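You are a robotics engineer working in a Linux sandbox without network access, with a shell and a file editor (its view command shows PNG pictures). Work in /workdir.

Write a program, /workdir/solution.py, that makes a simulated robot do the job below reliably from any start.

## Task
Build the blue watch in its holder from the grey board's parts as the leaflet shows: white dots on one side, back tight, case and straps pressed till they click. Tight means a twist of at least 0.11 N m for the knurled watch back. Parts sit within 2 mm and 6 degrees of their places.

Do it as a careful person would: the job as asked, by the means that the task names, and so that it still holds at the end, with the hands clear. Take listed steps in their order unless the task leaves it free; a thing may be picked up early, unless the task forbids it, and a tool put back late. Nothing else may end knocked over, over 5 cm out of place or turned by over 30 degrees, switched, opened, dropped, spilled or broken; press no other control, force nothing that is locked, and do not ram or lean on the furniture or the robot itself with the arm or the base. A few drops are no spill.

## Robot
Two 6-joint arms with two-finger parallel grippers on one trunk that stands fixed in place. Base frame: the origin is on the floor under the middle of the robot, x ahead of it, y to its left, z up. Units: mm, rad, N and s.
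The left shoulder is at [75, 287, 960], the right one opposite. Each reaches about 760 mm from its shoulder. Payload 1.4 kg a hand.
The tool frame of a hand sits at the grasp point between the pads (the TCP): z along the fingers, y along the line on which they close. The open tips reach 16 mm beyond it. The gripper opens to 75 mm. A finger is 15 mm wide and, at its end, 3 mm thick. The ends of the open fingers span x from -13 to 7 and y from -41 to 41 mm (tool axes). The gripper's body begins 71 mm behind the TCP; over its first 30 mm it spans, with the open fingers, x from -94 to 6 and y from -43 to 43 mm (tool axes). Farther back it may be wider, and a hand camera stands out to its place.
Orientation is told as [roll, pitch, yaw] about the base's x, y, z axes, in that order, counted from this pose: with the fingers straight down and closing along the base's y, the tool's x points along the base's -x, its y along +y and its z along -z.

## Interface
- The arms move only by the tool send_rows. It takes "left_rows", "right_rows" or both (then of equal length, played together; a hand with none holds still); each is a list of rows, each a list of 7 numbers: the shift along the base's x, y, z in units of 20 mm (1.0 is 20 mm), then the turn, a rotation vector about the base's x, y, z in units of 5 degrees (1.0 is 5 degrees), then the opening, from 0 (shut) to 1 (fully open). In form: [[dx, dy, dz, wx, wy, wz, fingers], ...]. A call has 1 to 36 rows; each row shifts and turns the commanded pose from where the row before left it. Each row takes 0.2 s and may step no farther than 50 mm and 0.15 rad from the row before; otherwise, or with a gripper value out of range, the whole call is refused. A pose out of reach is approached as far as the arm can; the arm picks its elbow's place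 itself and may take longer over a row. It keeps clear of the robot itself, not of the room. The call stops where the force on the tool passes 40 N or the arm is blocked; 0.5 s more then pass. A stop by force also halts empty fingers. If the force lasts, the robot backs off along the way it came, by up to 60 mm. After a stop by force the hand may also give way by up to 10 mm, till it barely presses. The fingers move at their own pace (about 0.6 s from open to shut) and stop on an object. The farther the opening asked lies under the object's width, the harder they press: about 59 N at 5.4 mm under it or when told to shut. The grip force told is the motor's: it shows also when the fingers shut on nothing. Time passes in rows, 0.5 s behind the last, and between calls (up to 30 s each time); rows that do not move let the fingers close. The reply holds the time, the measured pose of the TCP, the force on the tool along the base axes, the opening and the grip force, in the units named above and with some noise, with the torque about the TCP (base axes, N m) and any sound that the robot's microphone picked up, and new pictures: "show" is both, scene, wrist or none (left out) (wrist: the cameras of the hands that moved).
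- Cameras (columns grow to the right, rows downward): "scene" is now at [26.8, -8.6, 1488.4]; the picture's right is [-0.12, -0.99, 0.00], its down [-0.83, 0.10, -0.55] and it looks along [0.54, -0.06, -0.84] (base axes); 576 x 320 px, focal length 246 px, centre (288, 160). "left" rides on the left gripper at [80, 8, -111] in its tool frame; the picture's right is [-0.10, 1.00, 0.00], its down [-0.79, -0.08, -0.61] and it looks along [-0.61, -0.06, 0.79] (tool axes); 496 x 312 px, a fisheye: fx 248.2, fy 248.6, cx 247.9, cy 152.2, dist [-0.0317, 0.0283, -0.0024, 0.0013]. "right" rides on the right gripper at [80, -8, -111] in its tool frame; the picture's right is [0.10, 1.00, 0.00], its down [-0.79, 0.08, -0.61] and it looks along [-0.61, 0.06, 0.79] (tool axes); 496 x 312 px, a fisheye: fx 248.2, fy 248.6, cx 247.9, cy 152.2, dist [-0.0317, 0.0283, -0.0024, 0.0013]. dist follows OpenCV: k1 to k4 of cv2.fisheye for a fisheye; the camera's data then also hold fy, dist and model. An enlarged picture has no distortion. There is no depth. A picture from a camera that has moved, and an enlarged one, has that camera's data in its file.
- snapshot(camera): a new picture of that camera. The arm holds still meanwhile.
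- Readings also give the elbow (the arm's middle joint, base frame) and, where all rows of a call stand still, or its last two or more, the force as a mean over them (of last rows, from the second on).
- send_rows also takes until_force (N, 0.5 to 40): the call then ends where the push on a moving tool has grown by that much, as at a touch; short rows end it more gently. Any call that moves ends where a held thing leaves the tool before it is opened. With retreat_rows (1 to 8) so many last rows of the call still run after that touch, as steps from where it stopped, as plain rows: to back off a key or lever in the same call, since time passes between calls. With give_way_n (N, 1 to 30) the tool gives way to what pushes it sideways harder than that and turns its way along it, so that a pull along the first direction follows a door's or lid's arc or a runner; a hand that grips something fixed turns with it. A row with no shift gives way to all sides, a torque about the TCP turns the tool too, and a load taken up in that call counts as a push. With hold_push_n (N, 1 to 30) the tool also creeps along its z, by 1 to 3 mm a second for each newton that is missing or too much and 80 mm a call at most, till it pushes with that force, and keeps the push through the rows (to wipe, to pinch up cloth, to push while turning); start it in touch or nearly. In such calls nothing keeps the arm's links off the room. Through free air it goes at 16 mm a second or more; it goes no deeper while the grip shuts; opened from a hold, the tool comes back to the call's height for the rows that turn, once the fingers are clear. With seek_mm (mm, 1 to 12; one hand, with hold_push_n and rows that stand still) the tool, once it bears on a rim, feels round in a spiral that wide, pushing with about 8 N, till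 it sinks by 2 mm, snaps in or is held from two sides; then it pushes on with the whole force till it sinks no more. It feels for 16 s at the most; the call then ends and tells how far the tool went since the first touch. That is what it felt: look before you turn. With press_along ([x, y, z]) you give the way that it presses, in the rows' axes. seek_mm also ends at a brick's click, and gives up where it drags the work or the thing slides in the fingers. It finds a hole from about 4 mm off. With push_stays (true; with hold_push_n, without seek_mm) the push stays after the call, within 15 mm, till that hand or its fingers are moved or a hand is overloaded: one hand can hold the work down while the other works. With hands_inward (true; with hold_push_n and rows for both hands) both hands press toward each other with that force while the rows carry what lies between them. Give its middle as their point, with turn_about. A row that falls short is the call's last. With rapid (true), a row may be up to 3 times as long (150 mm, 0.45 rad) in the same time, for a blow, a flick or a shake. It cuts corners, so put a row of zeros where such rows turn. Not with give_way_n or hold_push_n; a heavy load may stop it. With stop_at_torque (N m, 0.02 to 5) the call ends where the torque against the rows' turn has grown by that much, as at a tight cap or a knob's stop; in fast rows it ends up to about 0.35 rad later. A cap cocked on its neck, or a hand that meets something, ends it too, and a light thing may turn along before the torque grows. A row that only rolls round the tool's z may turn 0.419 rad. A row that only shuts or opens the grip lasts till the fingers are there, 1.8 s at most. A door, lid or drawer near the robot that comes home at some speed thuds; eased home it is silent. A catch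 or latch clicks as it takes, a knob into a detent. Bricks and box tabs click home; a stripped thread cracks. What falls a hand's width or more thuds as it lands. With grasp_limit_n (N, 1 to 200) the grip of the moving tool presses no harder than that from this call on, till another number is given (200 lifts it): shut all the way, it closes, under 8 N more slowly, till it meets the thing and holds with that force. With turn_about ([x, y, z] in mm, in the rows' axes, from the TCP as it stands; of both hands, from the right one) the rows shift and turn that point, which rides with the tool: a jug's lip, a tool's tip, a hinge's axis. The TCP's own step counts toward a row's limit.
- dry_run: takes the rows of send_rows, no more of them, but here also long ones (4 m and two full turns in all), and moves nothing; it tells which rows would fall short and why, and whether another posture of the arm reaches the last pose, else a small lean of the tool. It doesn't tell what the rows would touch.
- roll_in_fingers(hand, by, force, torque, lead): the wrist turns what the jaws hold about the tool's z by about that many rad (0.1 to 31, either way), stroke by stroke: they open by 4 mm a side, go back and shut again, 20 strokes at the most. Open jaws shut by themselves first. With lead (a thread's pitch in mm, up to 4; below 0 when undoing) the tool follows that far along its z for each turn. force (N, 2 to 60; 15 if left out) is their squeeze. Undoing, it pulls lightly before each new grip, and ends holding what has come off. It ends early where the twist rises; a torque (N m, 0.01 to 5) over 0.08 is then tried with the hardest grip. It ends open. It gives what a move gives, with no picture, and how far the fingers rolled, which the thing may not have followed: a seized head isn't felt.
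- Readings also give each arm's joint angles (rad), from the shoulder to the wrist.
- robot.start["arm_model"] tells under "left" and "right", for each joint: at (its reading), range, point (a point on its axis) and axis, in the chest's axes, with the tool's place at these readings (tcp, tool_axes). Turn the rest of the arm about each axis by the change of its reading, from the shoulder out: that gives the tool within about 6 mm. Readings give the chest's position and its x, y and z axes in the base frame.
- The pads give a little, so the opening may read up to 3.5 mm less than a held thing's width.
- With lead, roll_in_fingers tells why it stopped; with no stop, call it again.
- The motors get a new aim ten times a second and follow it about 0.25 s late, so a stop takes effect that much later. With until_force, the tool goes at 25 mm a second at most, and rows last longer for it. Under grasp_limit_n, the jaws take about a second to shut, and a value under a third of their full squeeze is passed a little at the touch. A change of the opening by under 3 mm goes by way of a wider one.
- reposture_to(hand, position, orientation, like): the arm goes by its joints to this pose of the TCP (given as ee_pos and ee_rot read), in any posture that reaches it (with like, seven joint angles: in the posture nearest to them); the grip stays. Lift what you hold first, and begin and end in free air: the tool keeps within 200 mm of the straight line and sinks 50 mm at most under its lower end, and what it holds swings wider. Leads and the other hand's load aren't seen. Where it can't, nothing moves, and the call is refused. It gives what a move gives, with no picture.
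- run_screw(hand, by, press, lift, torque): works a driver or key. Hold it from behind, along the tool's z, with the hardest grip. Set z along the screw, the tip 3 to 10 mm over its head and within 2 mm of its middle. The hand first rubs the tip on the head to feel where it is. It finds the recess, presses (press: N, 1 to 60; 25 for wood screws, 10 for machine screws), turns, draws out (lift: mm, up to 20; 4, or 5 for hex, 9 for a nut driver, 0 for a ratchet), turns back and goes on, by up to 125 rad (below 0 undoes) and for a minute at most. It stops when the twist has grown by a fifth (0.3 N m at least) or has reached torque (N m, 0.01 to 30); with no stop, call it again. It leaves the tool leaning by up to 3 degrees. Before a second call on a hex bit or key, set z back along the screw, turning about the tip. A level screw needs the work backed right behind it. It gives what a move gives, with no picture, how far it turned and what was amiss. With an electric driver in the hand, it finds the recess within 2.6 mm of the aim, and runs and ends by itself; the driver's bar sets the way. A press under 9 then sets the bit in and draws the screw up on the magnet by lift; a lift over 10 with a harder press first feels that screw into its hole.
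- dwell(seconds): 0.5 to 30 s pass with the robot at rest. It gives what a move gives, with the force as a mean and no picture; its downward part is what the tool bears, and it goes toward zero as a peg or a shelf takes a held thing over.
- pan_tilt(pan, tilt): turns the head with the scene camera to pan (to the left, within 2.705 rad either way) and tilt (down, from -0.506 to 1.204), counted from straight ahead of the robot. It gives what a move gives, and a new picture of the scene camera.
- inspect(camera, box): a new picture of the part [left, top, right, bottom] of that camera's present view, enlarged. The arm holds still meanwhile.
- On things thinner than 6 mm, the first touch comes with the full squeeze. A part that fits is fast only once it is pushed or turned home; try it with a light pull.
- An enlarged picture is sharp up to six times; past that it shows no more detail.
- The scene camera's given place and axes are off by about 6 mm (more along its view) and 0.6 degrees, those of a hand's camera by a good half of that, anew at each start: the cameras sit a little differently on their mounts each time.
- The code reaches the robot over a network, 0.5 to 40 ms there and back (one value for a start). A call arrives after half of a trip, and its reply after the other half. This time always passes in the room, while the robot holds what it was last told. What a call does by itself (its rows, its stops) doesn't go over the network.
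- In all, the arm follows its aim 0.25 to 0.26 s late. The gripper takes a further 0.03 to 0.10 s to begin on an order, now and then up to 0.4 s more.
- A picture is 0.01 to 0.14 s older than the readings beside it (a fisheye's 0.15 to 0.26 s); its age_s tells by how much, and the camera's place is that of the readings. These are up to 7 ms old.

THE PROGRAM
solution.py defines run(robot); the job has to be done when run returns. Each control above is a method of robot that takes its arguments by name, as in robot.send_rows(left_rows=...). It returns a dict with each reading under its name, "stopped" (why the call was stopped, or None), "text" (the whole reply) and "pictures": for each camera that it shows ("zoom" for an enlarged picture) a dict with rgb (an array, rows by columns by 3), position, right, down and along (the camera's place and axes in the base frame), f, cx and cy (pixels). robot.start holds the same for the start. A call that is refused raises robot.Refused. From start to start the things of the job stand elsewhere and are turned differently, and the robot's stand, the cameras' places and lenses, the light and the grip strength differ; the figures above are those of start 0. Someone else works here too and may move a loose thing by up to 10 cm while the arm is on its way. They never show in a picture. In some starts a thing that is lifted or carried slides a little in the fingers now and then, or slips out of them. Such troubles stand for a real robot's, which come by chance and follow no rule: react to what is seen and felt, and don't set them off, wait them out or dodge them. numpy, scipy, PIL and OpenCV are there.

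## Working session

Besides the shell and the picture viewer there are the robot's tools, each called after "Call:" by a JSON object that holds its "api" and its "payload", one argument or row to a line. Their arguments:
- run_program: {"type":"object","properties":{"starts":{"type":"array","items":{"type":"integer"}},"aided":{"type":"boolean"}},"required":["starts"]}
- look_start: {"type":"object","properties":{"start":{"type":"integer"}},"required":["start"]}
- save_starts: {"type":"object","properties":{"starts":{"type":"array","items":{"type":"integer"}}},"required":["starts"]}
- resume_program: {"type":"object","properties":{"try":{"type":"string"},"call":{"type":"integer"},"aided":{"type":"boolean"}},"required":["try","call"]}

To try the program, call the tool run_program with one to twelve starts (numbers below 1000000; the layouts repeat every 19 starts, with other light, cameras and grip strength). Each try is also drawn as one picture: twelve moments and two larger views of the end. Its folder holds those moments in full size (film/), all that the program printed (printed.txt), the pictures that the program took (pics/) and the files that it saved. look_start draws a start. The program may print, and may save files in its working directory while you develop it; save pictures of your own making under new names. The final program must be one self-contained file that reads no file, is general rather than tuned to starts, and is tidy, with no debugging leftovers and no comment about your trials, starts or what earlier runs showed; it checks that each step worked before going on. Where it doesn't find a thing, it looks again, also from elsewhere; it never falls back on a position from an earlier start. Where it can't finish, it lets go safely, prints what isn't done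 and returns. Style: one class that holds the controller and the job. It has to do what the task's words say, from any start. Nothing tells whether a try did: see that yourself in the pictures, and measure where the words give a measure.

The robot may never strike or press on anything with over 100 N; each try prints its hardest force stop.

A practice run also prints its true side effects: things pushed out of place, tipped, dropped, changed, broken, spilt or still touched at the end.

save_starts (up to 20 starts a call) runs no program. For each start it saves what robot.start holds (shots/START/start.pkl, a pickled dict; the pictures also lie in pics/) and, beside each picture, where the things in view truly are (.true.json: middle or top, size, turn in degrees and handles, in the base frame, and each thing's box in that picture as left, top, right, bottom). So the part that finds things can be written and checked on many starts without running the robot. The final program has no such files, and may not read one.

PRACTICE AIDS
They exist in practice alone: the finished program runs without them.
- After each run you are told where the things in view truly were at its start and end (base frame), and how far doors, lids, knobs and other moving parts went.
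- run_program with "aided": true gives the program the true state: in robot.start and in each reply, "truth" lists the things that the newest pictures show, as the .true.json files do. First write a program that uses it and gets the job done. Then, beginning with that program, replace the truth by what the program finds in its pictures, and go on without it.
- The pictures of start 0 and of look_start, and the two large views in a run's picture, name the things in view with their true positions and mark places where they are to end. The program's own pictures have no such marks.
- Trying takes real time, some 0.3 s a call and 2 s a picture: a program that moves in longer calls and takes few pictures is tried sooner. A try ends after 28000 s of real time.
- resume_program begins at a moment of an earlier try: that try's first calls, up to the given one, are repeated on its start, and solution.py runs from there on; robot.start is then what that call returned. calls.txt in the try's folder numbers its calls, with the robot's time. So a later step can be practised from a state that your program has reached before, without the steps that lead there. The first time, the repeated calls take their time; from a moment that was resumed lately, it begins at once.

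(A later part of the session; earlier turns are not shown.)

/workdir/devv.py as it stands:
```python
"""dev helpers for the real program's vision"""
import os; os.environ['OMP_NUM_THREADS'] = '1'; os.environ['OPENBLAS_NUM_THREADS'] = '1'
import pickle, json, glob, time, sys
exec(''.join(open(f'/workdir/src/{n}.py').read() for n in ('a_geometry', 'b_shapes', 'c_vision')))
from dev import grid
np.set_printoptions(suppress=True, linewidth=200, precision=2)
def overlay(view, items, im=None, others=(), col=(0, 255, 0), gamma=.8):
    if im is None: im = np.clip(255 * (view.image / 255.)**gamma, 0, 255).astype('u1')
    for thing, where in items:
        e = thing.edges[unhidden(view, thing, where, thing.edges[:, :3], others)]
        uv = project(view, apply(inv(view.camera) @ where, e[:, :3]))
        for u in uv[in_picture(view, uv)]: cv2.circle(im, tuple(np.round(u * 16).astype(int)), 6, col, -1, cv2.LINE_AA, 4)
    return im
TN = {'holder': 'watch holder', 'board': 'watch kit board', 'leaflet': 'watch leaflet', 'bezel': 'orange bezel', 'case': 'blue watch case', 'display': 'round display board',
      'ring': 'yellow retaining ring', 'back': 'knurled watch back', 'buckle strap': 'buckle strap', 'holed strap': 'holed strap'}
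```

```bash
cd /workdir && sed -n 255,370p src/d_job.py; cat hooks.py; cat x7.py; cat x0.py; cat mk.sh d.sh
```

```text
                                  (200, 400), LYING_FLAT, tries=4) for name, foot in FEET.items()}
            if min(score for _, score in found.values()) > 1.4:
                self.places.update({name: levelled(where) for name, (where, _) in found.items()})
                holder = self.places['holder'][:3, 3]
                guesses = [pose(holder + (90, 90, 0), yaw, -54) for yaw in spread(24, 4)]
                self.places['leaflet'] = search(views, SHAPES['leaflet'], guesses, (100, 200), (10, 10, 0.3, 2, 2, 10))[0]
                self.edge = self.edge or holder[0] - TABLE_IN_FRONT
                return
        raise RuntimeError('the holder and the board are not to be seen')

    def ground(self, place):
        """The height of what lies under a place: the table, the board or the holder's plate."""
        for name in FEET:
            plate, (x, y, _) = SHAPES[name].solids[0], apply(inv(self.places[name]), np.array([place], float))[0]
            if abs(x) < plate.high[0] and abs(y) < plate.high[1]:
                return TABLE + FEET[name] + plate.high[2]
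        return TABLE

    def register(self, hand, name, view, reach, turn=0):
        """Corrects an arm's joint offsets by its camera's view of the holder or the board; tells if it saw it."""
        known = self.places[name]
        leans = spread(turn / 2, 4) if turn > 6 else [0]
        guesses = [known @ pose((0, 0, z), yaw, pitch, roll)
                   for z in spread(reach / 4, 5) for yaw in spread(turn, 2.5) for pitch in leans for roll in leans]
        where, score = search([view], SHAPES[name], guesses, reach, (reach,) * 3 + (turn + 1,) * 3, self.hiding(known), 2 + int(turn / 2))
        if score > 1.3:
            self.correct(hand, known @ inv(where))
            view.camera = known @ inv(where) @ view.camera
        return score > 1.3

    def overlook(self, hand):
        """Brings a hand's camera high over the holder or the board."""
        centre = self.places[HANDS[hand]][:3, 3]
        yaw = -60 if hand == 'left' else np.degrees(np.arctan2(*(centre - ARM_BASE[hand])[1::-1]))
        self.travel(hand, pose(centre + (0, 0, 120), yaw) @ pose((-45, 0, 0), pitch=-20) @ DOWN)

    def calibrate(self, hand):
        """Learns where a hand's camera sits against its fingers, and where the arm truly is."""
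        self.offsets[hand], self.openings[hand] = np.zeros(6), 45.0
        self.overlook(hand)
        for aside in (30, -60, 30):
            tool = self.tool(hand)
            view = self.hand_view(hand, apply(tool, np.array([[0, 0, 2]]))[0], 42, masked=False)
            shift, score = finger_shift(view, tool, self.reply[hand + '_width'])
            if score > 0.55:
                self.mounts[hand] = pose(shift) @ self.mounts[hand]
                break
            self.travel(hand, pose((0, aside, 0)) @ tool)
        else:
            raise RuntimeError(f'the {hand} fingers are not to be seen')
        for turn in (5, 9, 12):
            if self.register(hand, HANDS[hand], self.hand_view(hand, self.places[HANDS[hand]][:3, 3], 190), 40, turn):
                return self.park(hand)
        raise RuntimeError(f'the {hand} camera does not find the {HANDS[hand]}')

    def table_views(self):
        """Pictures of the table with their middles: first from the scene camera, then from each hand."""
        board = self.places['board'][:3, 3]
        for aside in (0, 300, -250):
            yield self.scene_view(board + (0, aside, 0), 192), board + (0, aside, 0)
        for hand, name in HANDS.items():
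            self.overlook(hand)
            view = self.hand_view(hand, self.places[name][:3, 3], 250)
            self.park(hand)
            yield view, np.r_[board[0], self.places[name][1, 3], TABLE]

    def spot_on_rests(self):
        """Notes the parts that lie on their rests on the board, and forgets where the others were."""
        views = [self.scene_view(self.places['board'][:3, 3], 192)]
        for name, spec in PARTS.items():
            self.places.pop(name, None)
            if spec.home is not None and name not in self.built:
                where, score = search(views, SHAPES[name], [self.places['board'] @ spec.home], 8, LYING_FLAT, tries=1)
                if score > 1.1:
                    self.places[name] = levelled(where)

    def spot(self, name):
        """Looks for a part anywhere on the table in front of the board's far edge."""
        thing, best = SHAPES[name], (None, 0.0)
        for view, middle in self.table_views():
            guesses = [pose(middle + (-10, 0, 3), yaw) for yaw in (range(0, 360, 10) if thing.turns else [0])]
            where, score = search([view], thing, guesses, (155, 290), LYING_FLAT, tries=5)
            ray = where[:3, 3] - view.camera[:3, 3]
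            best = better(best, (pose(ray * (self.ground(where[:3, 3]) - where[2, 3]) / ray[2]) @ levelled(where), score))
            if score > 1.35:
                break
        if best[1] > 1.0:
            self.places[name] = best[0]

    def see(self, hand, name, reach):
        """Measures a lying part with a hand's camera. One that lies flat also tells the arm its height."""
        thing, known = SHAPES[name], self.places[name]
        others = self.hiding(known, name)
        views = [self.hand_view(hand, apply(known, (thing.low + thing.high)[None] / 2)[0], thing.size / 2 + reach + 5)]
        yaws = spread(0.6 * reach, 5) if thing.turns else [0]
        guesses = [known @ pose((0, 0, z), yaw) for z in spread(reach / 4, 4) for yaw in yaws]
        where, score = search(views, thing, guesses, reach, (5, 5, 5, 3, 3, 5), others)
        if score < 1.5 and reach > 10:
            guesses = [levelled(known) @ pose((0, 0, z), yaw, pitch, roll) for z in (-6, 0, 6) for yaw in yaws
                       for pitch in spread(12, 12) for roll in spread(12, 12)]
            where, score = better((where, score), search(views, thing, guesses, reach, (5, 5, 5, 8, 8, 5), others, 6))
        if score < 1.15:
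            raise RuntimeError(f'the {name} is not where it was')
        if tilt_of(where) < 3.5:
            lift = pose((0, 0, known[2, 3] - where[2, 3]))
            self.correct(hand, lift)
            where = lift @ levelled(where)
        self.places[name] = where

    def see_held(self, view):
        """Measures the pose of the held part in the fingers; tells if it saw it."""
        thing, tool = SHAPES[self.held.name], self.tool(self.held.hand)
        known = tool @ self.held.pose
        where, score = search([view], thing, [known], 2.5, (2, 2, 2, 2, 2, 2), tries=1)
        if score < 1.3:
            pivot = tool @ pose((0, 0, 14))


# ============ dev hooks
import pickle, os, time, sys, traceback, builtins
np.set_printoptions(suppress=True, linewidth=200, precision=2)
LOG = open('dev.txt', 'w'); NPIC = [0]; TRUTH = {}
def log(*a): builtins.print(*a, file=LOG, flush=True)
def print(*a): builtins.print(*a); log('PRINT', *a)
def fmt(M): return f'{M[:3, 3].round(2)} rpy{Rotation.from_matrix(M[:3, :3]).as_euler("xyz", degrees=True).round(1)}'
def draw(view, thing, where, others, col=(0, 255, 0)):
    if not hasattr(view, 'im'): view.im = np.clip(255 * (view.image / 255.)**.8, 0, 255).astype('u1'); NPIC[0] += 1; view.n = NPIC[0]; view.rec = []
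    e = thing.edges[unhidden(view, thing, where, thing.edges[:, :3], others)]
    uv = project(view, apply(inv(view.camera) @ where, e[:, :3]))
    for u in uv[in_picture(view, uv)]: cv2.circle(view.im, tuple(np.round(u * 16).astype(int)), 6, col, -1, cv2.LINE_AA, 4)
    os.makedirs('v', exist_ok=True); cv2.imwrite(f'v/{view.n:03}.jpg', view.im[:, :, ::-1], [1, 92])
NAMES = {id(v): k for k, v in SHAPES.items()}
_search = search
def search(views, thing, guesses, reach, doubt, others=(), tries=3):
    t = time.time(); where, score = _search(views, thing, guesses, reach, doubt, others, tries); t = time.time() - t
    for view in views:
        draw(view, thing, where, others, (0, 255, 0) if NAMES.get(id(thing)) not in ('holder', 'board') else (255, 0, 255))
        view.rec.append(dict(name=NAMES.get(id(thing)), where=where, camera=view.camera.copy(), guesses=guesses, reach=reach, doubt=doubt, tries=tries, score=score, others=[(NAMES.get(id(o)), w) for o, w in others]))
        pickle.dump(dict(image=view.image.astype('u1'), f=view.f, centre=view.centre, clear=view.clear, rec=view.rec), open(f'v/{view.n:03}.pkl', 'wb'))
    log(f'   {[v.n for v in views]} search {NAMES.get(id(thing))} n={len(guesses)} r={reach} score {score:.2f} {fmt(where)} moved {(where - guesses[len(guesses) // 2])[:3, 3].round(2)} {t:.1f}s')
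    return where, score
_finger_shift = finger_shift
def finger_shift(*a): r = _finger_shift(*a); log('   fingers', r[0], round(r[1], 2)); return r
class Spy:
    def __init__(s, robot): s.r = robot; s.start = robot.start; s.Refused = robot.Refused; s.n = 0
    def __getattr__(s, k):
        def f(**kw):
            o = getattr(s.r, k)(**kw); s.n += 1
            for t in o.get('truth') or []:
                if isinstance(t, dict): TRUTH[t['name']] = (s.n, t.get('centre'), t.get('yaw'), t.get('tilt'))
            snd = {a: b for a, b in o.items() if not a.startswith(('left_', 'right_', 'chest', 'head pan', 'left joints', 'right joints')) and a not in ('stopped', 'text', 't', 'pictures', 'truth')}
            if k in ('inspect', 'snapshot') and 'heard' not in o: return o
            snd = {a[:40]: str(b)[:90] for a, b in snd.items()}
            if o.get('stopped') or snd or k not in ('send_rows', 'inspect', 'pan_tilt'): log(f'  call {s.n} {k} t={o.get("t")}', 'stopped:', str(o.get('stopped'))[:120], snd, o.get('left_wrist_force'))
            return o
        return f
TN = {'holder': 'watch holder', 'board': 'watch kit board', 'bezel': 'orange bezel', 'case': 'blue watch case', 'display': 'round display board', 'ring': 'yellow retaining ring', 'back': 'knurled watch back', 'buckle strap': 'buckle strap', 'holed strap': 'holed strap'}
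def traced(name):
    f = getattr(WatchBuilder, name)
    def g(self, *a, **k):
        n0 = self.robot.n
        if name not in ('settle', 'see_watch', 'let_go', 'plan'): log(f'{name}', *[x for x in a if isinstance(x, (str, int, float))], f'@call {n0} t={self.reply["t"]}')
        if name == 'let_go': t0 = self.tool(self.held.hand); hand = self.held.hand; log('  release', fmt(t0 @ self.held.pose), 'F', self.push(hand))
        r = f(self, *a, **k)
        if name == 'let_go': log('  moved in release', (difference(self.tool(hand), t0) * [1, 1, 1, 57, 57, 57]).round(1))
        if name == 'see_watch': log('  seen', rel(self, a[0]) if self.held else '', 'case', fmt(self.case_shift))
        if name == 'settle' and a[2] < 1.6 and self.robot.n > n0: at = pose(a[5] if len(a) > 5 else (0, 0, 16)); log(f'  settle {r} in {self.robot.n - n0}: miss {difference(a[1] @ at, self.tool(a[0]) @ at) * [1, 1, 1, 57, 57, 57]} F {self.push(a[0])}')
        if name == 'take': log('  held', fmt(self.held.pose), 'w', self.reply[self.held.hand + '_width'], self.reply[self.held.hand + '_grasp_force'], 'tool', fmt(self.tool(self.held.hand) @ DOWN), 'true', TRUTH.get(TN[a[1]]))
        if name == 'calibrate': log('  offsets', np.degrees(self.offsets[a[0]]), 'mount', self.mounts[a[0]][:3, 3])
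        if name == 'plan': log('  plan', a[0], round(r[1], 1))
        if name == 'lies_right': log('  RESULT', r, 'seat', fmt(self.seat(a[0])), 'true', TRUTH.get(TN[a[0]]))
        if name == 'press': log('  clicked', self.clicked)
        return r
    setattr(WatchBuilder, name, g)
for n in 'survey spot calibrate take put_down drop_in lies_right see_watch settle let_go press screw withdraw plan'.split(): traced(n)
def rel(b, name):
    d = difference(b.tool('left') @ b.held.pose, b.seat(name)); return d * [1, 1, 1, 57.3, 57.3, 57.3]
def shot(b, tag, cam='left', centre=None, radius=45):
    c = b.places['holder'][:3, 3] + (0, 0, 20) if centre is None else centre
    v = b.scene_view(c, 96) if cam == 'scene' else b.hand_view(cam, c, radius)
    NPIC[0] += 1; os.makedirs('v', exist_ok=True); v.n = NPIC[0]; v.im = np.clip(255 * (v.image / 255.)**.7, 0, 255).astype('u1'); v.rec = [dict(name='holder', where=b.places['holder'], camera=v.camera.copy())]
    cv2.imwrite(f'v/{v.n:03}.jpg', v.im[:, :, ::-1], [1, 92]); pickle.dump(dict(image=v.image.astype('u1'), f=v.f, centre=v.centre, clear=v.clear, rec=v.rec), open(f'v/{v.n:03}.pkl', 'wb')); log(f'   [{v.n}] shot {tag}')
    return v
def views(b, tag, far=False):
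    c = b.places['holder'][:3, 3] + (0, 0, 22); b.openings['left'] = 75.
    for yaw, lean, back, up in ((-90, 0, 0, 40), (-90, -30, 25, 50), (-10, -20, 15, 45), (60, -20, 15, 45), (60, 10, 0, 40)):
        b.travel('left', pose(c - back * pose(yaw=yaw)[:3, 0] + (0, 0, up), yaw, lean) @ DOWN); b.send('left', [np.zeros(6)] * 2)
        v = shot(b, tag, radius=105 if far else 55); b.register('left', 'holder', v, 12, 2.5)
_follow = WatchBuilder.follow; JL = open('joints.txt', 'w')
def follow(self, hand, path, *a, **k):
    q = self.joints(hand); r0 = np.delete(self.reply[hand + '_joint angles'], 2); _follow(self, hand, path, *a, **k); r1 = np.delete(self.reply[hand + '_joint angles'], 2)
    builtins.print(self.robot.n, hand[0], *(f'{x * 1000:.1f}' for x in np.r_[path[-1] - q, (r1 - r0) * ([-1, 1, 1, 1, 1, 1] if hand == 'left' else [1, 1, 1, 1, -1, -1])]), *self.reply[hand + '_wrist_force'], *self.reply[hand + '_ee_pos'], file=JL, flush=True)
WatchBuilder.follow = follow
def run(robot):
    WatchBuilder(Spy(robot)).build()
def run(robot):
    b = WatchBuilder(Spy(robot)); b.take_stock()
    for n in PARTS: b.mount(n)
    views(b, 'straps', True)
    tool = b.seat('back') @ pose((0, 0, 3.4), -90) @ DOWN @ pose((0, 0, -16))
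    for tq in (.15, .2, .3, .45, .7, 1.0):
        b.openings['left'] = 53.; b.travel('left', raised(tool, 6)); b.see_watch('back', 8); b.settle('left', tool, .6, .8, .8); log('TORQUE', tq)
        b.call('roll_in_fingers', hand='left', by=2.0, force=15, torque=tq, lead=PITCH)
        if 'heard' in b.reply or not b.reply['stopped']: break
    b.withdraw()

#!/bin/bash
# ./mk.sh x.py : dev build ; ./mk.sh : final build
cd /workdir
if [ -n "$1" ]; then cat src/[a-z]_*.py hooks.py "$1" > solution.py; else cat src/[a-z]_*.py > solution.py; fi
python3 -m py_compile solution.py
#!/bin/bash
# d.sh [pattern-to-drop] : newest run's log, short
r=$(ls -d runs/*/ | tail -1); echo $r; grep -vE "${1:-search|shot}" $r/dev.txt | cut -c1-${2:-260}
```

```bash
cd /workdir && cat src/c_vision.py
```

```text
# ------------------------------------------------------------------------------------ vision

def ramp(value, low, high):
    return np.clip((value - low) / (high - low), 0, 1)


def camera_pose(picture):
    matrix = np.eye(4)
    matrix[:3, :3] = Rotation.from_matrix(np.c_[picture['right'], picture['down'], picture['along']]).as_matrix()
    matrix[:3, 3] = picture['position']
    return matrix


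def make_view(picture, camera, gloom):
    """An enlarged picture with the pose of its camera. Gloom is the brightness under which colours fade."""
    image = picture['rgb'].astype(np.float32)
    return SimpleNamespace(image=image, smooth=cv2.GaussianBlur(image, (0, 0), 0.7), camera=camera, f=picture['f'],
                           centre=np.array([picture['cx'], picture['cy']]) - 0.5,
                           clear=np.ones(image.shape[:2], np.uint8), gloom=gloom, maps={})


def project(view, points):
    """The pixels of points that are given in the camera's frame."""
    return view.centre + view.f * points[..., :2] / np.maximum(points[..., 2:], 1)


def pixels_per_mm(view, where):
    return view.f / norm(where[:3, 3] - view.camera[:3, 3])


def colour_map(image, colour, gloom):
    """How well each pixel shows a colour, from 0 to 1."""
    r, g, b = cv2.split(image)
    top, bottom = np.maximum(np.maximum(r, g), b), np.minimum(np.minimum(r, g), b)
    if colour == 'blue':
        return ramp((b - r) / (b + r + gloom), 0.15, 0.35)
    if colour == 'orange':
        lit = ramp((r - g) / (r + g + 15), 0.18, 0.26) * ramp(r - g, 40, 70)
        return np.maximum(lit, ramp((r - g) / (r + g + gloom), 0.3, 0.38))
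    if colour == 'yellow':
        depth, hue = (g - b) / (g + b + gloom), g / (r + 1)
        faint = ramp(depth, 0.1, 0.22) * ramp(hue, 0.68, 0.76) * ramp(g, 40, 80)
        return np.maximum(faint, ramp(depth, 0.42, 0.55) * ramp(hue, 0.5, 0.6))
    if colour == 'amber':
        return ramp((r - b) / (r + b + gloom), 0.2, 0.4) * ramp(g / (r + 1), 0.5, 0.6)
    if colour == 'pale':
        return ramp(bottom / (top + 1), 0.45, 0.6) * ramp(top / gloom, 3.3, 5.3)
    if colour == 'black':
        return 1 - ramp(top, 40, 70)
    return ramp(1 - top / (cv2.dilate(top, np.ones((7, 7))) + 1), 0.05, 0.3)


def feature_map(view, kind, blur):
    """A colour map, or for 'edges' each pixel's edge direction as a vector of twice its angle."""
    blur = max(0.7, round(blur * 2) / 2)
    if (kind, blur) not in view.maps:
        if kind == 'edges':
            image = cv2.GaussianBlur(view.image, (0, 0), blur) * (blur / 8)
            gx, gy = cv2.Sobel(image, -1, 1, 0), cv2.Sobel(image, -1, 0, 1)
            xx, xy, yy = (gx * gx).sum(2), (gx * gy).sum(2), (gy * gy).sum(2)
            found = np.dstack([xx - yy, 2 * xy]) * (view.clear / (xx + yy + 0.6 * view.gloom))[..., None]
        else:
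            found = cv2.GaussianBlur(colour_map(view.smooth, kind, view.gloom) * view.clear, (0, 0), blur)
        view.maps[kind, blur] = found
    return view.maps[kind, blur]


def unhidden(view, thing, where, points, others):
    """Which of a thing's points neither it nor the other things hide."""
    seen = ~shadowed(thing.solids, (inv(where) @ view.camera)[:3, 3], points, -0.08)
    for other, place in others:
        seen &= ~shadowed(other.solids, (inv(place) @ view.camera)[:3, 3], apply(inv(place) @ where, points), 0.3)
    return seen


def in_picture(view, pixels):
    height, width = view.clear.shape
    column, row = np.round(pixels).astype(int).T
    inside = (column > 4) & (column < width - 5) & (row > 4) & (row < height - 5)
    return inside & (view.clear[np.clip(row, 0, height - 1), np.clip(column, 0, width - 1)] > 0)


def edge_pixels(view, to_camera, edges):
    """The pixels of edge points and the edges' normals there."""
    pixels = project(view, apply(to_camera, edges[:, :3]))
    way = project(view, apply(to_camera, edges[:, :3] + 0.1 * edges[:, 3:])) - pixels
    return pixels, way[:, ::-1] * (-1, 1) / (norm(way, axis=1, keepdims=True) + 1e-9)


def scan(view, thing, where, shifts, grain, others=()):
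    """Scores a thing at a pose under many shifts: up to 1 for its edges and 1 for its colours.

    Under small shifts only the points in the picture count, otherwise all that face the camera.
    """
    to_camera = inv(view.camera) @ where
    moves = (shifts @ view.camera[:3, :3]).T.astype(np.float32)
    blur = 0.4 * grain * pixels_per_mm(view, where)

    def counted(points):
        seen = unhidden(view, thing, where, points, others)
        return seen & in_picture(view, project(view, apply(to_camera, points))) if shifts.max() < 16 else seen

    def sample(kind, points):
        x, y, z = apply(to_camera, points).T.astype(np.float32)[:, :, None] + moves[:, None]
        z = np.float32(view.f) / np.maximum(z, 1)
        column, row = view.centre.astype(np.float32)
        return cv2.remap(feature_map(view, kind, blur), x * z + column, y * z + row, cv2.INTER_LINEAR)

    scores = np.zeros(len(shifts))
    edges = thing.edges[counted(thing.edges[:, :3])]
    edges = edges if len(shifts) == 1 else thinned(edges, 200 if len(shifts) < 3000 else 100)
    if len(edges) > 15:
        x, y = edge_pixels(view, to_camera, edges)[1].T.astype(np.float32)
        found = sample('edges', edges[:, :3])
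        scores += ((x * x - y * y) @ found[..., 0] + 2 * x * y @ found[..., 1]) / len(edges)
    for weight, colour, points in thing.paints:
        points = points[counted(points)]
        if weight and len(points):
            scores += weight * sample(colour, points).mean(0)
    return scores


def nearest_edges(view, pixels, normals, window):
    """How far along each normal the likeliest edge lies, and a weight for its strength."""
    steps = np.arange(-window - 2.0, window + 3)
    profile = 0
    for aside in (-1.5, 0, 1.5):
        at = (pixels + aside * normals[:, ::-1] * (1, -1))[:, None] + steps[:, None] * normals[:, None]
        profile += cv2.remap(view.smooth, at.astype(np.float32), None, cv2.INTER_LINEAR, borderMode=cv2.BORDER_REPLICATE)
    slope = norm(profile[:, 2:] - profile[:, :-2], axis=2) / 3
    before, peak, after, steps = slope[:, :-2], slope[:, 1:-1], slope[:, 2:], steps[2:-2]
    weight = ((peak >= before) & (peak > after) & (peak > 4)) * peak / (peak + 15)
    best = np.arange(len(pixels)), (weight * np.exp(-0.5 * (steps / (0.8 * window)) ** 2)).argmax(1)
    fraction = 0.5 * (before - after)[best] / np.minimum((before - 2 * peak + after)[best], -1e-6)
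    return steps[best[1]] + np.clip(fraction, -0.5, 0.5), weight[best]


def edge_misses(view, where, edges, window):
    """A row for each edge point in the picture: how its pixel moves with the pose, its miss, strength and scale."""
    to_camera, window = inv(view.camera) @ where, max(2, int(window * pixels_per_mm(view, where)))
    pixels, normals = edge_pixels(view, to_camera, edges)
    seen = in_picture(view, pixels)
    if seen.sum() < 15:
        return np.zeros((0, 9))
    points, pixels, normals = edges[seen, :3], pixels[seen], normals[seen]
    slopes = np.stack([((project(view, apply(to_camera, points + step)) - pixels) * normals).sum(1) * 100
                       for step in np.eye(3) / 100], 1)
    miss, strength = nearest_edges(view, pixels, normals, window)
    return np.c_[slopes, np.cross(points, slopes), miss, strength, np.full(len(miss), max(0.35 * window, 0.7))]


def fit(views, thing, where, doubt, others=(), windows=(1.5, 1.0, 0.6, 0.4, 0.3)):
    """Moves a pose onto the pictures' edges. Doubt is how far it may be off: 3 lengths, 3 angles in degrees."""
    prior = np.diag(1 / (np.array(doubt) * ([1] * 3 + [np.pi / 180] * 3)) ** 2)
    total = np.zeros(6)
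    for window in windows:
        visible = [thing.edges[unhidden(view, thing, where, thing.edges[:, :3], others)] for view in views]
        for _ in range(2):
            rows = np.vstack([edge_misses(view, where, edges, window) for view, edges in zip(views, visible)])
            slopes, (miss, strength, scale), change = rows[:, :6], rows[:, 6:].T, np.zeros(6)
            for _ in range(6):
                weights = 0.5 * strength / (1 + ((miss - slopes @ change) / scale) ** 2) ** 2
                change = np.linalg.solve(slopes.T * weights @ slopes + prior, slopes.T * weights @ miss - prior @ total)
            where, total = where @ from_twist(change), total + change
    return where


def agreement(views, thing, where, others=()):
    return np.mean([scan(view, thing, where, np.zeros((1, 3)), 0.5, others)[0] for view in views])


def better(*findings):
    return max(findings, key=lambda finding: finding[1])


def search(views, thing, guesses, reach, doubt, others=(), tries=3):
    """The best pose within reach of the guesses, which differ in turn or height, and its score."""
    reach = np.broadcast_to(reach, 2)
    grain = max(np.sqrt(reach.prod()) / 80, min(reach.min() / 20, thing.size / 25), 0.5 / pixels_per_mm(views[0], guesses[0]), 0.4)
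    shifts = lattice(spread(reach[0], grain), spread(reach[1], grain), [0])
    if reach.min() > 40:
        nearby = SimpleNamespace(solids=[], edges=thing.edges[:0],
                                 paints=[(1, thing.paints[0][1], lattice(spread(18, 6), spread(18, 6), [4]))])
        shifts = shifts[scan(views[0], nearby, guesses[0], shifts, grain) > 0.03]
        if len(shifts) < 2:
            return guesses[0], 0.0
    scores = np.array([sum(scan(view, thing, guess, shifts, grain, others) for view in views) for guess in guesses])
    best = guesses[0], 0.0
    for _ in range(tries):
        index, shift = np.unravel_index(scores.argmax(), scores.shape)
        where = pose(shifts[shift]) @ guesses[index]
        alike = [norm(guess[:3, :3] - where[:3, :3]) < 0.8 and abs(guess[2, 3] - where[2, 3]) < 1.9 for guess in guesses]
        scores[np.ix_(alike, norm(shifts - shifts[shift], axis=1) < thing.size / 8)] = -np.inf
        where = fit(views, thing, where, doubt, others, [w for w in (2.5 * grain, 1.5 * grain, grain) if w > 1.5])
        where = fit(views, thing, where, doubt, others)
        best = better(best, (where, agreement(views, thing, where, others)))
    return best


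def finger_shift(view, tool, width):
    """By how much, in tool axes, the camera sits off its assumed place, and the share of outline found."""
    edges = np.vstack([along_lines(list(zip(line, line[1:])), 1.0) for line in on_fingers(FINGER_OUTLINE, width)])
    fingers = SimpleNamespace(solids=[], edges=edges, paints=[])
    shifts = lattice(*[spread(10.5, 0.75)] * 3) @ tool[:3, :3].T
    where = pose(shifts[scan(view, fingers, tool, shifts, 1.0).argmax()]) @ tool
    where = fit([view], fingers, where, (3, 3, 3, 0.01, 0.01, 0.01), windows=(1.0, 0.6, 0.4, 0.4))
    return (inv(where) @ tool)[:3, 3], agreement([view], fingers, where)


def mask_fingers(view, tool, width):
    for sections in on_fingers(FINGER_SECTIONS, width):
        pixels = project(view, apply(inv(view.camera) @ tool, sections))
        for piece in (pixels[:2], pixels[1:]):
            cv2.fillConvexPoly(view.clear, cv2.convexHull(np.round(piece).reshape(-1, 2).astype(np.int32)), 0)
    view.clear = cv2.erode(view.clear, np.ones((7, 7), np.uint8))
```

```bash
cd /workdir && cat src/a_geometry.py src/b_shapes.py; cat vz.py
```

```text
"""Builds the blue watch in its holder.

The scene camera finds the things roughly. The right hand brings each part to a spot that both
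arms reach, and the left hand puts it into the holder. All fine work is steered by fitting the
known outlines of holder, parts and fingers to enlarged pictures of the hand cameras.
Lengths are in mm. Poses are 4 x 4 matrices; a thing's frame sits in the middle of its underside.
"""
from types import SimpleNamespace

import cv2
import numpy as np
from numpy.linalg import inv, norm
from scipy.spatial.transform import Rotation


# ---------------------------------------------------------------------------------- geometry

def pose(place=(0, 0, 0), yaw=0.0, pitch=0.0, roll=0.0):
    """A pose from a place and angles in degrees."""
    matrix = np.eye(4)
    matrix[:3, :3] = Rotation.from_euler('xyz', [roll, pitch, yaw], degrees=True).as_matrix()
    matrix[:3, 3] = place
    return matrix


def from_twist(twist):
    matrix = np.eye(4)
    matrix[:3, :3] = Rotation.from_rotvec(twist[3:]).as_matrix()
    matrix[:3, 3] = twist[:3]
    return matrix


def difference(goal, start):
    """The shift and the rotation vector, in base axes, that lead from one pose to another."""
    turn = Rotation.from_matrix(goal[:3, :3] @ start[:3, :3].T).as_rotvec()
    return np.r_[goal[:3, 3] - start[:3, 3], turn]


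def apply(matrix, points):
    return points @ np.swapaxes(matrix[..., :3, :3], -1, -2) + matrix[..., None, :3, 3]


def raised(matrix, height):
    return pose((0, 0, height)) @ matrix


def yaw_of(matrix):
    return np.degrees(np.arctan2(matrix[1, 0], matrix[0, 0]))


def tilt_of(matrix):
    return np.degrees(np.arccos(np.clip(matrix[2, 2], -1, 1)))


def levelled(matrix):
    return pose(matrix[:3, 3], yaw_of(matrix))


def lattice(*axes):
    return np.stack(np.meshgrid(*axes, indexing='ij'), -1).reshape(-1, len(axes)).astype(float)


def spread(reach, step):
    """Evenly spaced values from -reach to reach, zero among them."""
    count = int(round(reach / step))
    return np.arange(-count, count + 1) * step


# -------------------------------------------------------------------------------- kinematics

DOWN = pose(pitch=180)                      # the tool with its fingers straight down
ARM_BASE = {'left': np.array([60.0, 300, 960]), 'right': np.array([60.0, -300, 960])}
SHOULDER, UPPER_ARM, FOREARM, ELBOW_BEND, WRIST = 20.0, 264.0, 252.2, 0.241, 74.0
WRIST_TO_TCP = np.array([44.0, 0, 166.4])
WRIST_LIMITS = np.array([1.536, 1.536, 2.059])


def forward(hand, q):
    """The tool's pose for the joints (azimuth, shoulder, elbow, wrist pitch, roll and yaw)."""
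    pitch, forearm = q[1] + q[2] + q[3] - np.pi, q[1] + q[2] - ELBOW_BEND
    out = SHOULDER + UPPER_ARM * np.sin(q[1]) + FOREARM * np.sin(forearm) - WRIST * np.sin(pitch)
    up = UPPER_ARM * np.cos(q[1]) + FOREARM * np.cos(forearm) - WRIST * np.cos(pitch)
    wrist = from_twist(np.r_[out, 0, up, Rotation.from_euler('YXZ', [pitch, q[4], q[5]]).as_rotvec()])
    return pose(ARM_BASE[hand], np.degrees(q[0])) @ wrist @ DOWN @ pose(WRIST_TO_TCP)


def inverse(hand, tools):
    """The joints for one or many tool poses, and by how much the arm could stretch farther."""
    axes = tools[..., :3, :3]
    x, y, z = np.moveaxis(tools[..., :3, 3] - axes @ WRIST_TO_TCP - ARM_BASE[hand], -1, 0)
    azimuth = np.arctan2(y, x)
    cos, sin = np.cos(azimuth)[..., None], np.sin(azimuth)[..., None]
    axes = axes @ DOWN[:3, :3]
    ahead, across = cos * axes[..., 0, :] + sin * axes[..., 1, :], cos * axes[..., 1, :] - sin * axes[..., 0, :]
    pitch = np.arctan2(ahead[..., 2], axes[..., 2, 2])
    roll, yaw = -np.arcsin(across[..., 2]), np.arctan2(across[..., 0], across[..., 1])
    out, up = np.hypot(x, y) - SHOULDER + WRIST * np.sin(pitch), z + WRIST * np.cos(pitch)
    span = np.hypot(out, up)
    bend = np.arccos(np.clip((span ** 2 - UPPER_ARM ** 2 - FOREARM ** 2) / (2 * UPPER_ARM * FOREARM), -1, 1))
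    shoulder = np.arctan2(out, up) - np.arctan2(FOREARM * np.sin(bend), UPPER_ARM + FOREARM * np.cos(bend))
    elbow = bend + ELBOW_BEND
    q = np.stack([azimuth, shoulder, elbow, pitch + np.pi - shoulder - elbow, roll, yaw], -1)
    return q, UPPER_ARM + FOREARM - span


# ------------------------------------------------------------------------------------ shapes

def box(x, y, z, edges='tbv', colour=None):
    """A block over three ranges. Its edges that show: t(op), b(ottom), v(ertical)."""
    low, high = np.sort(np.array([x, y, z], float), 1).T
    return SimpleNamespace(radius=None, low=low, high=high, edges=edges, colour=colour)


def tube(radius, z, bore=0.0, at=(0, 0), edges='tbi', colour=None):
    """An upright cylinder. Its circles that show: t(op), b(ottom), i and j (the bore's top and bottom)."""
    at = np.array(at, float)
    return SimpleNamespace(radius=radius, bore=bore, at=at, low=np.r_[at - radius, z[0]],
                           high=np.r_[at + radius, z[1]], edges=edges, colour=colour)


def distance(solids, points):
    """How far points lie outside a group of solids; below zero inside."""
    nearest = np.full(points.shape[:-1], np.inf)
    for solid in solids:
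        gaps = np.maximum(solid.low - points, points - solid.high)
        if solid.radius:
            gaps[..., 0] = norm(points[..., :2] - solid.at, axis=-1) - solid.radius
            gaps[..., 1] = solid.bore - solid.radius - gaps[..., 0] if solid.bore else -np.inf
        nearest = np.minimum(nearest, norm(np.maximum(gaps, 0), axis=-1) + np.minimum(gaps.max(-1), 0))
    return nearest


def shadowed(solids, eye, points, margin):
    """Which points the solids, grown by a margin, hide from the eye."""
    rays = eye - points + 1e-9
    hidden = np.zeros(len(points), bool)
    for solid in solids:
        if solid.high[2] - solid.low[2] < 0.3:
            continue
        a, b = (solid.low - margin - points) / rays, (solid.high + margin - points) / rays
        enter, leave = np.maximum(np.minimum(a, b).max(1), 0), np.minimum(np.maximum(a, b).min(1), 1)
        hit = leave > enter
        if solid.radius:
            start, way = points[:, :2] - solid.at, rays[:, :2]
            closest = np.clip(-(start * way).sum(1) / (way * way).sum(1), enter, leave)
            r0, r1, r2 = (norm(start + t[:, None] * way, axis=1) for t in (closest, enter, leave))
            hit &= (r0 < solid.radius + margin) & (np.maximum(r1, r2) > solid.bore - margin)
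        hidden |= hit
    return hidden


def along_lines(lines, step):
    """Points along pairs of ends, each followed by its direction."""
    rows = [np.zeros((0, 6))]
    for a, b in np.array(lines, float):
        count = max(1, int(norm(b - a) / step))
        share = (np.arange(count)[:, None] + 0.5) / count
        rows.append(np.c_[a + share * (b - a), np.tile((b - a) / norm(b - a), (count, 1))])
    return np.vstack(rows)


def edge_points(solid, step):
    (x0, y0, z0), (x1, y1, z1) = solid.low, solid.high
    if solid.radius:
        circles = dict(t=(solid.radius, z1), b=(solid.radius, z0), i=(solid.bore, z1), j=(solid.bore, z0))
        rows = [np.zeros((0, 6))]
        for r, z in (circles[edge] for edge in solid.edges if circles[edge][0]):
            a = np.linspace(0, 2 * np.pi, max(16, int(2 * np.pi * r / step)), endpoint=False)
            rows.append(np.c_[solid.at + r * np.c_[np.cos(a), np.sin(a)], a * 0 + z, -np.sin(a), np.cos(a), a * 0])
        return np.vstack(rows)
    corners = [(x0, y0), (x1, y0), (x1, y1), (x0, y1)]
    lines = []
    for a, b in zip(corners, corners[1:] + corners[:1]):
        kinds = dict(t=(a + (z1,), b + (z1,)), b=(a + (z0,), b + (z0,)), v=(a + (z0,), a + (z1,)))
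        lines += [kinds[edge] for edge in solid.edges]
    return along_lines(lines, step)


def thinned(rows, count):
    return rows[np.unique(np.linspace(0, len(rows) - 1, count).astype(int))] if len(rows) else rows


def shape(colour, solids, step=1.0, marks=(), contrast=0.5, turns=True):
    """A rigid thing with the points at which it shows edges and colours.

    Each of its paints is a weight, a colour and points. Its own colour counts for it on its top
    faces and, by the given contrast, against it on the ground around it. Marks tell its ends apart.
    """
    low, high = np.min([s.low for s in solids], 0), np.max([s.high for s in solids], 0)
    border = 0.1 * (high - low)[:2].min()
    spots = lattice(*(np.linspace(a - 2 * border, b + 2 * border, 67) for a, b in zip(low[:2], high[:2])), [0])
    gap, coloured = np.full(len(spots), np.inf), np.zeros(len(spots), bool)
    for solid in sorted(solids, key=lambda s: s.high[2]):
        outside = distance([solid], np.c_[spots[:, :2], np.full(len(spots), solid.high[2])])
        coloured[outside <= 0], spots[outside <= 0, 2] = solid.colour is None, solid.high[2]
        gap = np.minimum(gap, outside)
    around = (gap > border) & (gap < 2 * border)
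    paints = [(1.0, colour, thinned(spots[coloured], 61)), (-contrast, colour, thinned(spots[around], 41))]
    paints += [(weight, name, np.array([place], float)) for weight, name, place in marks]
    return SimpleNamespace(solids=solids, edges=np.vstack([edge_points(s, step) for s in solids]), paints=paints,
                           low=low, high=high, size=(high - low)[:2].max(), turns=turns)


def strap(length, extras, marks):
    """A strap's frame sits in its slot, and it runs along -y."""
    return shape('blue', [box((-10, 10), (-6.03, 6.03), (0, 4.2)), box((-9.21, 9.21), (-length, -6.03), (0, 2.57)),
                          box((-5.21, 5.21), (-2.21, 2.21), (4.2, 4.21), 't', 'other')] + extras, marks=marks)


def knurled_back(z):
    return [tube(18, (z, z + 2.4), edges=''), tube(20.68, (z + 2.56, z + 6.09), edges='tb'),
            tube(19.52, (z + 6.09, z + 7), edges='t'), tube(12.95, (z + 7, z + 7.01), edges='t')]


ENDS = (-1, 1)
CORNERS = [(x, y) for x in ENDS for y in ENDS]
HOLES = np.arange(7) * 6 - 87.5
CASE = [tube(20.17, (4.19, 11.86), 18.57), tube(19.4, (0, 4.19), 18.57, edges=''),
        tube(18.57, (0, 1.32), 13.09, edges='i'), tube(13.09, (0, 1.22), edges='', colour='other'),
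        tube(2.01, (9.54, 9.56), at=(0, -22.62), edges='t', colour='other'),
        *(box((-9.92, 9.92), (19.3 * y, 25.39 * y), (5.23, 9.54)) for y in ENDS),
        *(box((-7.95, 7.95), (25.39 * y, 35.38 * y), (4.45, 5.97)) for y in ENDS),
        *(box((-4.6, 4.6), (30.56 * y, 33.58 * y), (5.97, 10.43), 't', 'other') for y in ENDS)]
SHAPES = {
    'holder': shape('pale', [
        box((-34.63, 34.63), (-124, 124), (-1.7, 10.3), 't'), tube(27.03, (10.3, 13.44), edges='t'),
        tube(4.94, (10.3, 10.4), 3.56, (-22.1, -60.25), 'ti', 'other'),
        *(tube(2.93, (13.44, 15.7), at=(17.21 * x, 17.21 * y), edges='b') for x, y in CORNERS),
        *(tube(1.75, (15.7, 17.03), at=(17.21 * x, 17.21 * y), edges='t') for x, y in CORNERS),
        *(tube(1.6, (13.44, 24.2), at=(11.9 * x, 22.7 * y), edges='') for x, y in CORNERS),
        *(box((-5.98, 5.98), (23.5 * y, 35.38 * y), (10.3, 19.17), 'tv') for y in ENDS),
        *(box((-5.43, 5.43), (40 * y, 119.4 * y), (10.3, 21.2)) for y in ENDS)], 1.5,
        [(0.1, 'dark', (-22.1 + 3 * x, -60.25 + 3 * y, 10.3)) for x, y in CORNERS]),
    'board': shape('pale', [
        box((-95, 95), (-125, 125), (0, 6), 't'), box((-93, -84), (28, 123), (6, 6.1), 't'),
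        tube(12.5, (6, 14), at=(55.7, 0), edges='tb', colour='other')], 2.5, [(0.3, 'black', (55.7, 0, 14))]),
    'leaflet': shape('pale', [box((0, 325), (-210, 210), (-1, 0), 't')], 8.0),
    'bezel': shape('orange', [tube(21.02, (0.2, 4.94), 19.67), tube(19.67, (0, 0.7), 15.43, edges='i'),
                              tube(15.43, (0, 0.6), edges='', colour='other')], turns=False),
    'case': shape('blue', CASE, marks=[(0.15, 'pale', (0, -22.62, 9.6)), (-0.15, 'pale', (0, 22.62, 9.6))]),
    'display': shape('pale', [
        tube(17.52, (2.3, 3.3), edges='t'), tube(16, (0, 2.3), edges=''),
        box((-5.46, 7.92), (-13.09, 7.42), (3.3, 7.89), 't'), box((-6.36, 8.58), (7.42, 13.71), (3.3, 7.89), 't', 'other'),
        tube(3.8, (3.3, 7.69), at=(-10.77, -0.95), edges='t', colour='other'),
        *(tube(0.9, (3.3, 3.32), at=pad, edges='t', colour='other') for pad in ((-13, 5.66), (-7.67, 7.32)))],
        marks=[(0.1, 'amber', (x, 10.5, 7.9)) for x in (-3, 1, 5)], contrast=0.0),
    'ring': shape('yellow', [tube(17.54, (0, 4.25), 15.93, edges='tbij')], turns=False),
    'back': shape('pale', knurled_back(0), contrast=0.0, turns=False),
    'closed case': shape('blue', CASE + knurled_back(9.56)),
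    'buckle strap': strap(61.8, [tube(1.72, (2.57, 2.6), at=(0, -10.19), edges='t', colour='other'),
                                 box((-11, 11), (-74.5, -61.8), (0, 2.58), colour='other')],
                          [(0.15, 'pale', (0, -10.19, 2.6)), (-0.3, 'blue', (0, -70, 2.6))]),
    'holed strap': strap(99.5, [tube(1.1, (2.57, 2.6), at=(0, y), edges='t', colour='other') for y in HOLES],
                         [(0.08, 'dark', (0, y, 2.6)) for y in HOLES] + [(0.2, 'dark', (0, 0, 4.2))]),
}

# One finger's outline as its camera sees it, and three sections through the finger, in tool axes
# with y counted from the pad.
FINGER_OUTLINE = np.array([(7, 15.8, -31.2), (6.8, 7.66, -11.3), (6.7, 2.97, 15.2), (6.5, 1.75, 16.6),
                           (6, 0, 16), (-4.8, 0, 15.85), (-26.8, 0, -11)])
FINGER_SECTIONS = np.array([[(x, y, z) for x in (back, 6.5) for y in (0, thickness)]
                            for back, thickness, z in ((-4.8, 3, 16), (-27, 7.7, -11), (-76, 32, -71))])


def on_fingers(points, width):
    """Points of one finger, mirrored onto both at this opening."""
    points = points + (0, width / 2, 0)
    return np.stack([points * (1, -1, 1), points])

"""usage: vz.py run n [x0 y0 x1 y1 scale] : raw (gamma) and overlay side by side"""
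from devv import *
def load(run, n):
    d = pickle.load(open(f'/workdir/runs/{run}/v/{n:03}.pkl', 'rb'))
    v = make_view(dict(rgb=d['image'], f=d['f'], cx=d['centre'][0] + .5, cy=d['centre'][1] + .5), d['rec'][-1]['camera'], 5 if d['image'].shape[0] == 496 else 15); v.clear = d['clear']
    return v, d['rec']
def big(view, items, box, sc, gamma=.55, others=()):
    x0, y0, x1, y1 = box
    im = np.clip(255 * (view.image / 255.)**gamma, 0, 255).astype('u1')[y0:y1, x0:x1]
    im = cv2.resize(im, None, fx=sc, fy=sc, interpolation=cv2.INTER_CUBIC)
    for k, (thing, where) in enumerate(items):
        e = thing.edges[unhidden(view, thing, where, thing.edges[:, :3], [o for j, o in enumerate(items) if j != k] + list(others))]
        uv = project(view, apply(inv(view.camera) @ where, e[:, :3]))
        for u in uv[in_picture(view, uv)]: cv2.circle(im, tuple(np.round(((u - (x0, y0) + .5) * sc - .5) * 16).astype(int)), 10, [(0, 255, 0), (255, 0, 255), (0, 255, 255), (255, 255, 0)][k % 4], -1, cv2.LINE_AA, 4)
    return im
if __name__ == '__main__':
    run, n = sys.argv[1], int(sys.argv[2]); a = sys.argv[3:]
    v, rec = load(run, n)
    box = [int(x) for x in a[:4]] if a else [0, 0, v.image.shape[1], v.image.shape[0]]; sc = float(a[4]) if a else 1.4
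    last = {r['name']: (SHAPES[r['name']], v.camera @ inv(r['camera']) @ r['where']) for r in rec}
    cv2.imwrite('/tmp/m.png', np.hstack([big(v, [], box, sc), big(v, list(last.values()), box, sc)])[:, :, ::-1])
```

```bash
cd /workdir && grep -n "" runs/029_start2/dev.txt | sed -n '/drop_in display/,$p' | cut -c1-200
```

```text
128:drop_in display @call 203 t=320.4
129:   [30] search holder n=3 r=15 score 2.25 [410.42 160.25 781.15] rpy[0.1 0.3 0.1] moved [ 0.54  1.72 -0.24] 0.6s
130:   [30] search display n=1 r=2.5 score 1.51 [407.73 156.99 823.8 ] rpy[0.7 0.6 0.3] moved [0.12 0.26 0.22] 0.0s
131:  seen [-2.33 -1.97 26.31  0.67  0.58  0.41] case [0.19 0.44 0.  ] rpy[0. 0. 0.]
132:  settle True in 10: miss [ 0.36  0.21  0.81 -0.04  0.01  0.1 ] F 0.6
133:   [31] search holder n=1 r=5 score 2.21 [409.81 158.44 780.46] rpy[ 0.1  0.1 -0.3] moved [-0.06 -0.09 -0.93] 0.4s
134:   [31] search display n=1 r=2.5 score 1.61 [409.7  159.   809.81] rpy[ 0.1 -0.  -0.2] moved [-0.02  0.11  0.1 ] 0.0s
135:  seen [-0.43  0.05 12.33  0.13 -0.04  0.21] case [ 0.24  0.43 -0.01] rpy[ 0.   0.  -0.2]
136:  release [409.7  159.   809.81] rpy[ 0.1 -0.  -0.2] F 0.6
137:  moved in release [ 0.7 -0.5  0.8  0.  -0.2  0. ]
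138:lies_right display @call 218 t=336.7
139:   [32] search holder n=3 r=12 score 1.75 [409.63 158.99 783.18] rpy[0.1 1.  0.1] moved [-0.24  0.47  1.8 ] 0.7s
140:  seen  case [ 0.18  0.41 -0.06] rpy[-0.  -0.1 -0.2]
141:   [33] search holder n=3 r=12 score 2.21 [409.63 155.91 780.01] rpy[-0.5 -1.2 -0.8] moved [-0.24 -2.61 -1.38] 0.6s
142:  seen  case [ 0.15  0.3  -0.02] rpy[ 0.1  0.  -0.1]
143:   [32, 33] search display n=2 r=1.5 score 1.55 [411.85 158.98 797.39] rpy[-0.2  0.3  0.9] moved [ 1.82  0.18 -0.08] 0.1s
144:   [32, 33] search display n=27 r=8 score 1.64 [410.06 159.26 799.15] rpy[-3.4  3.5 -0.3] moved [ 0.02  0.45 -3.32] 1.6s
145:  RESULT False seat [410.03 158.81 797.47] rpy[ 0.1  0.  -0.3] true (225, [411.0, 161.0, 803.0], -89.0, 6)
146:  plan left 1.6
147:take left display @call 225 t=347.3
148:  plan left 1.6
149:   [34] search display n=35 r=25 score 1.72 [410.51 161.71 799.58] rpy[-3.4  4.8  0.1] moved [0.45 2.45 0.43] 1.3s
150:  plan left 1.4
151:   [35] search display n=3 r=8 score 1.62 [410.53 161.05 800.16] rpy[-2.   5.   0.2] moved [ 0.02 -0.66  0.58] 0.4s
152:  settle True in 4: miss [-0.38  0.16  0.21  1.12 -0.29 -0.31] F -0.1
153:  settle True in 3: miss [ 0.44 -0.41 -0.33  1.19 -0.19 -0.08] F 0.3
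```

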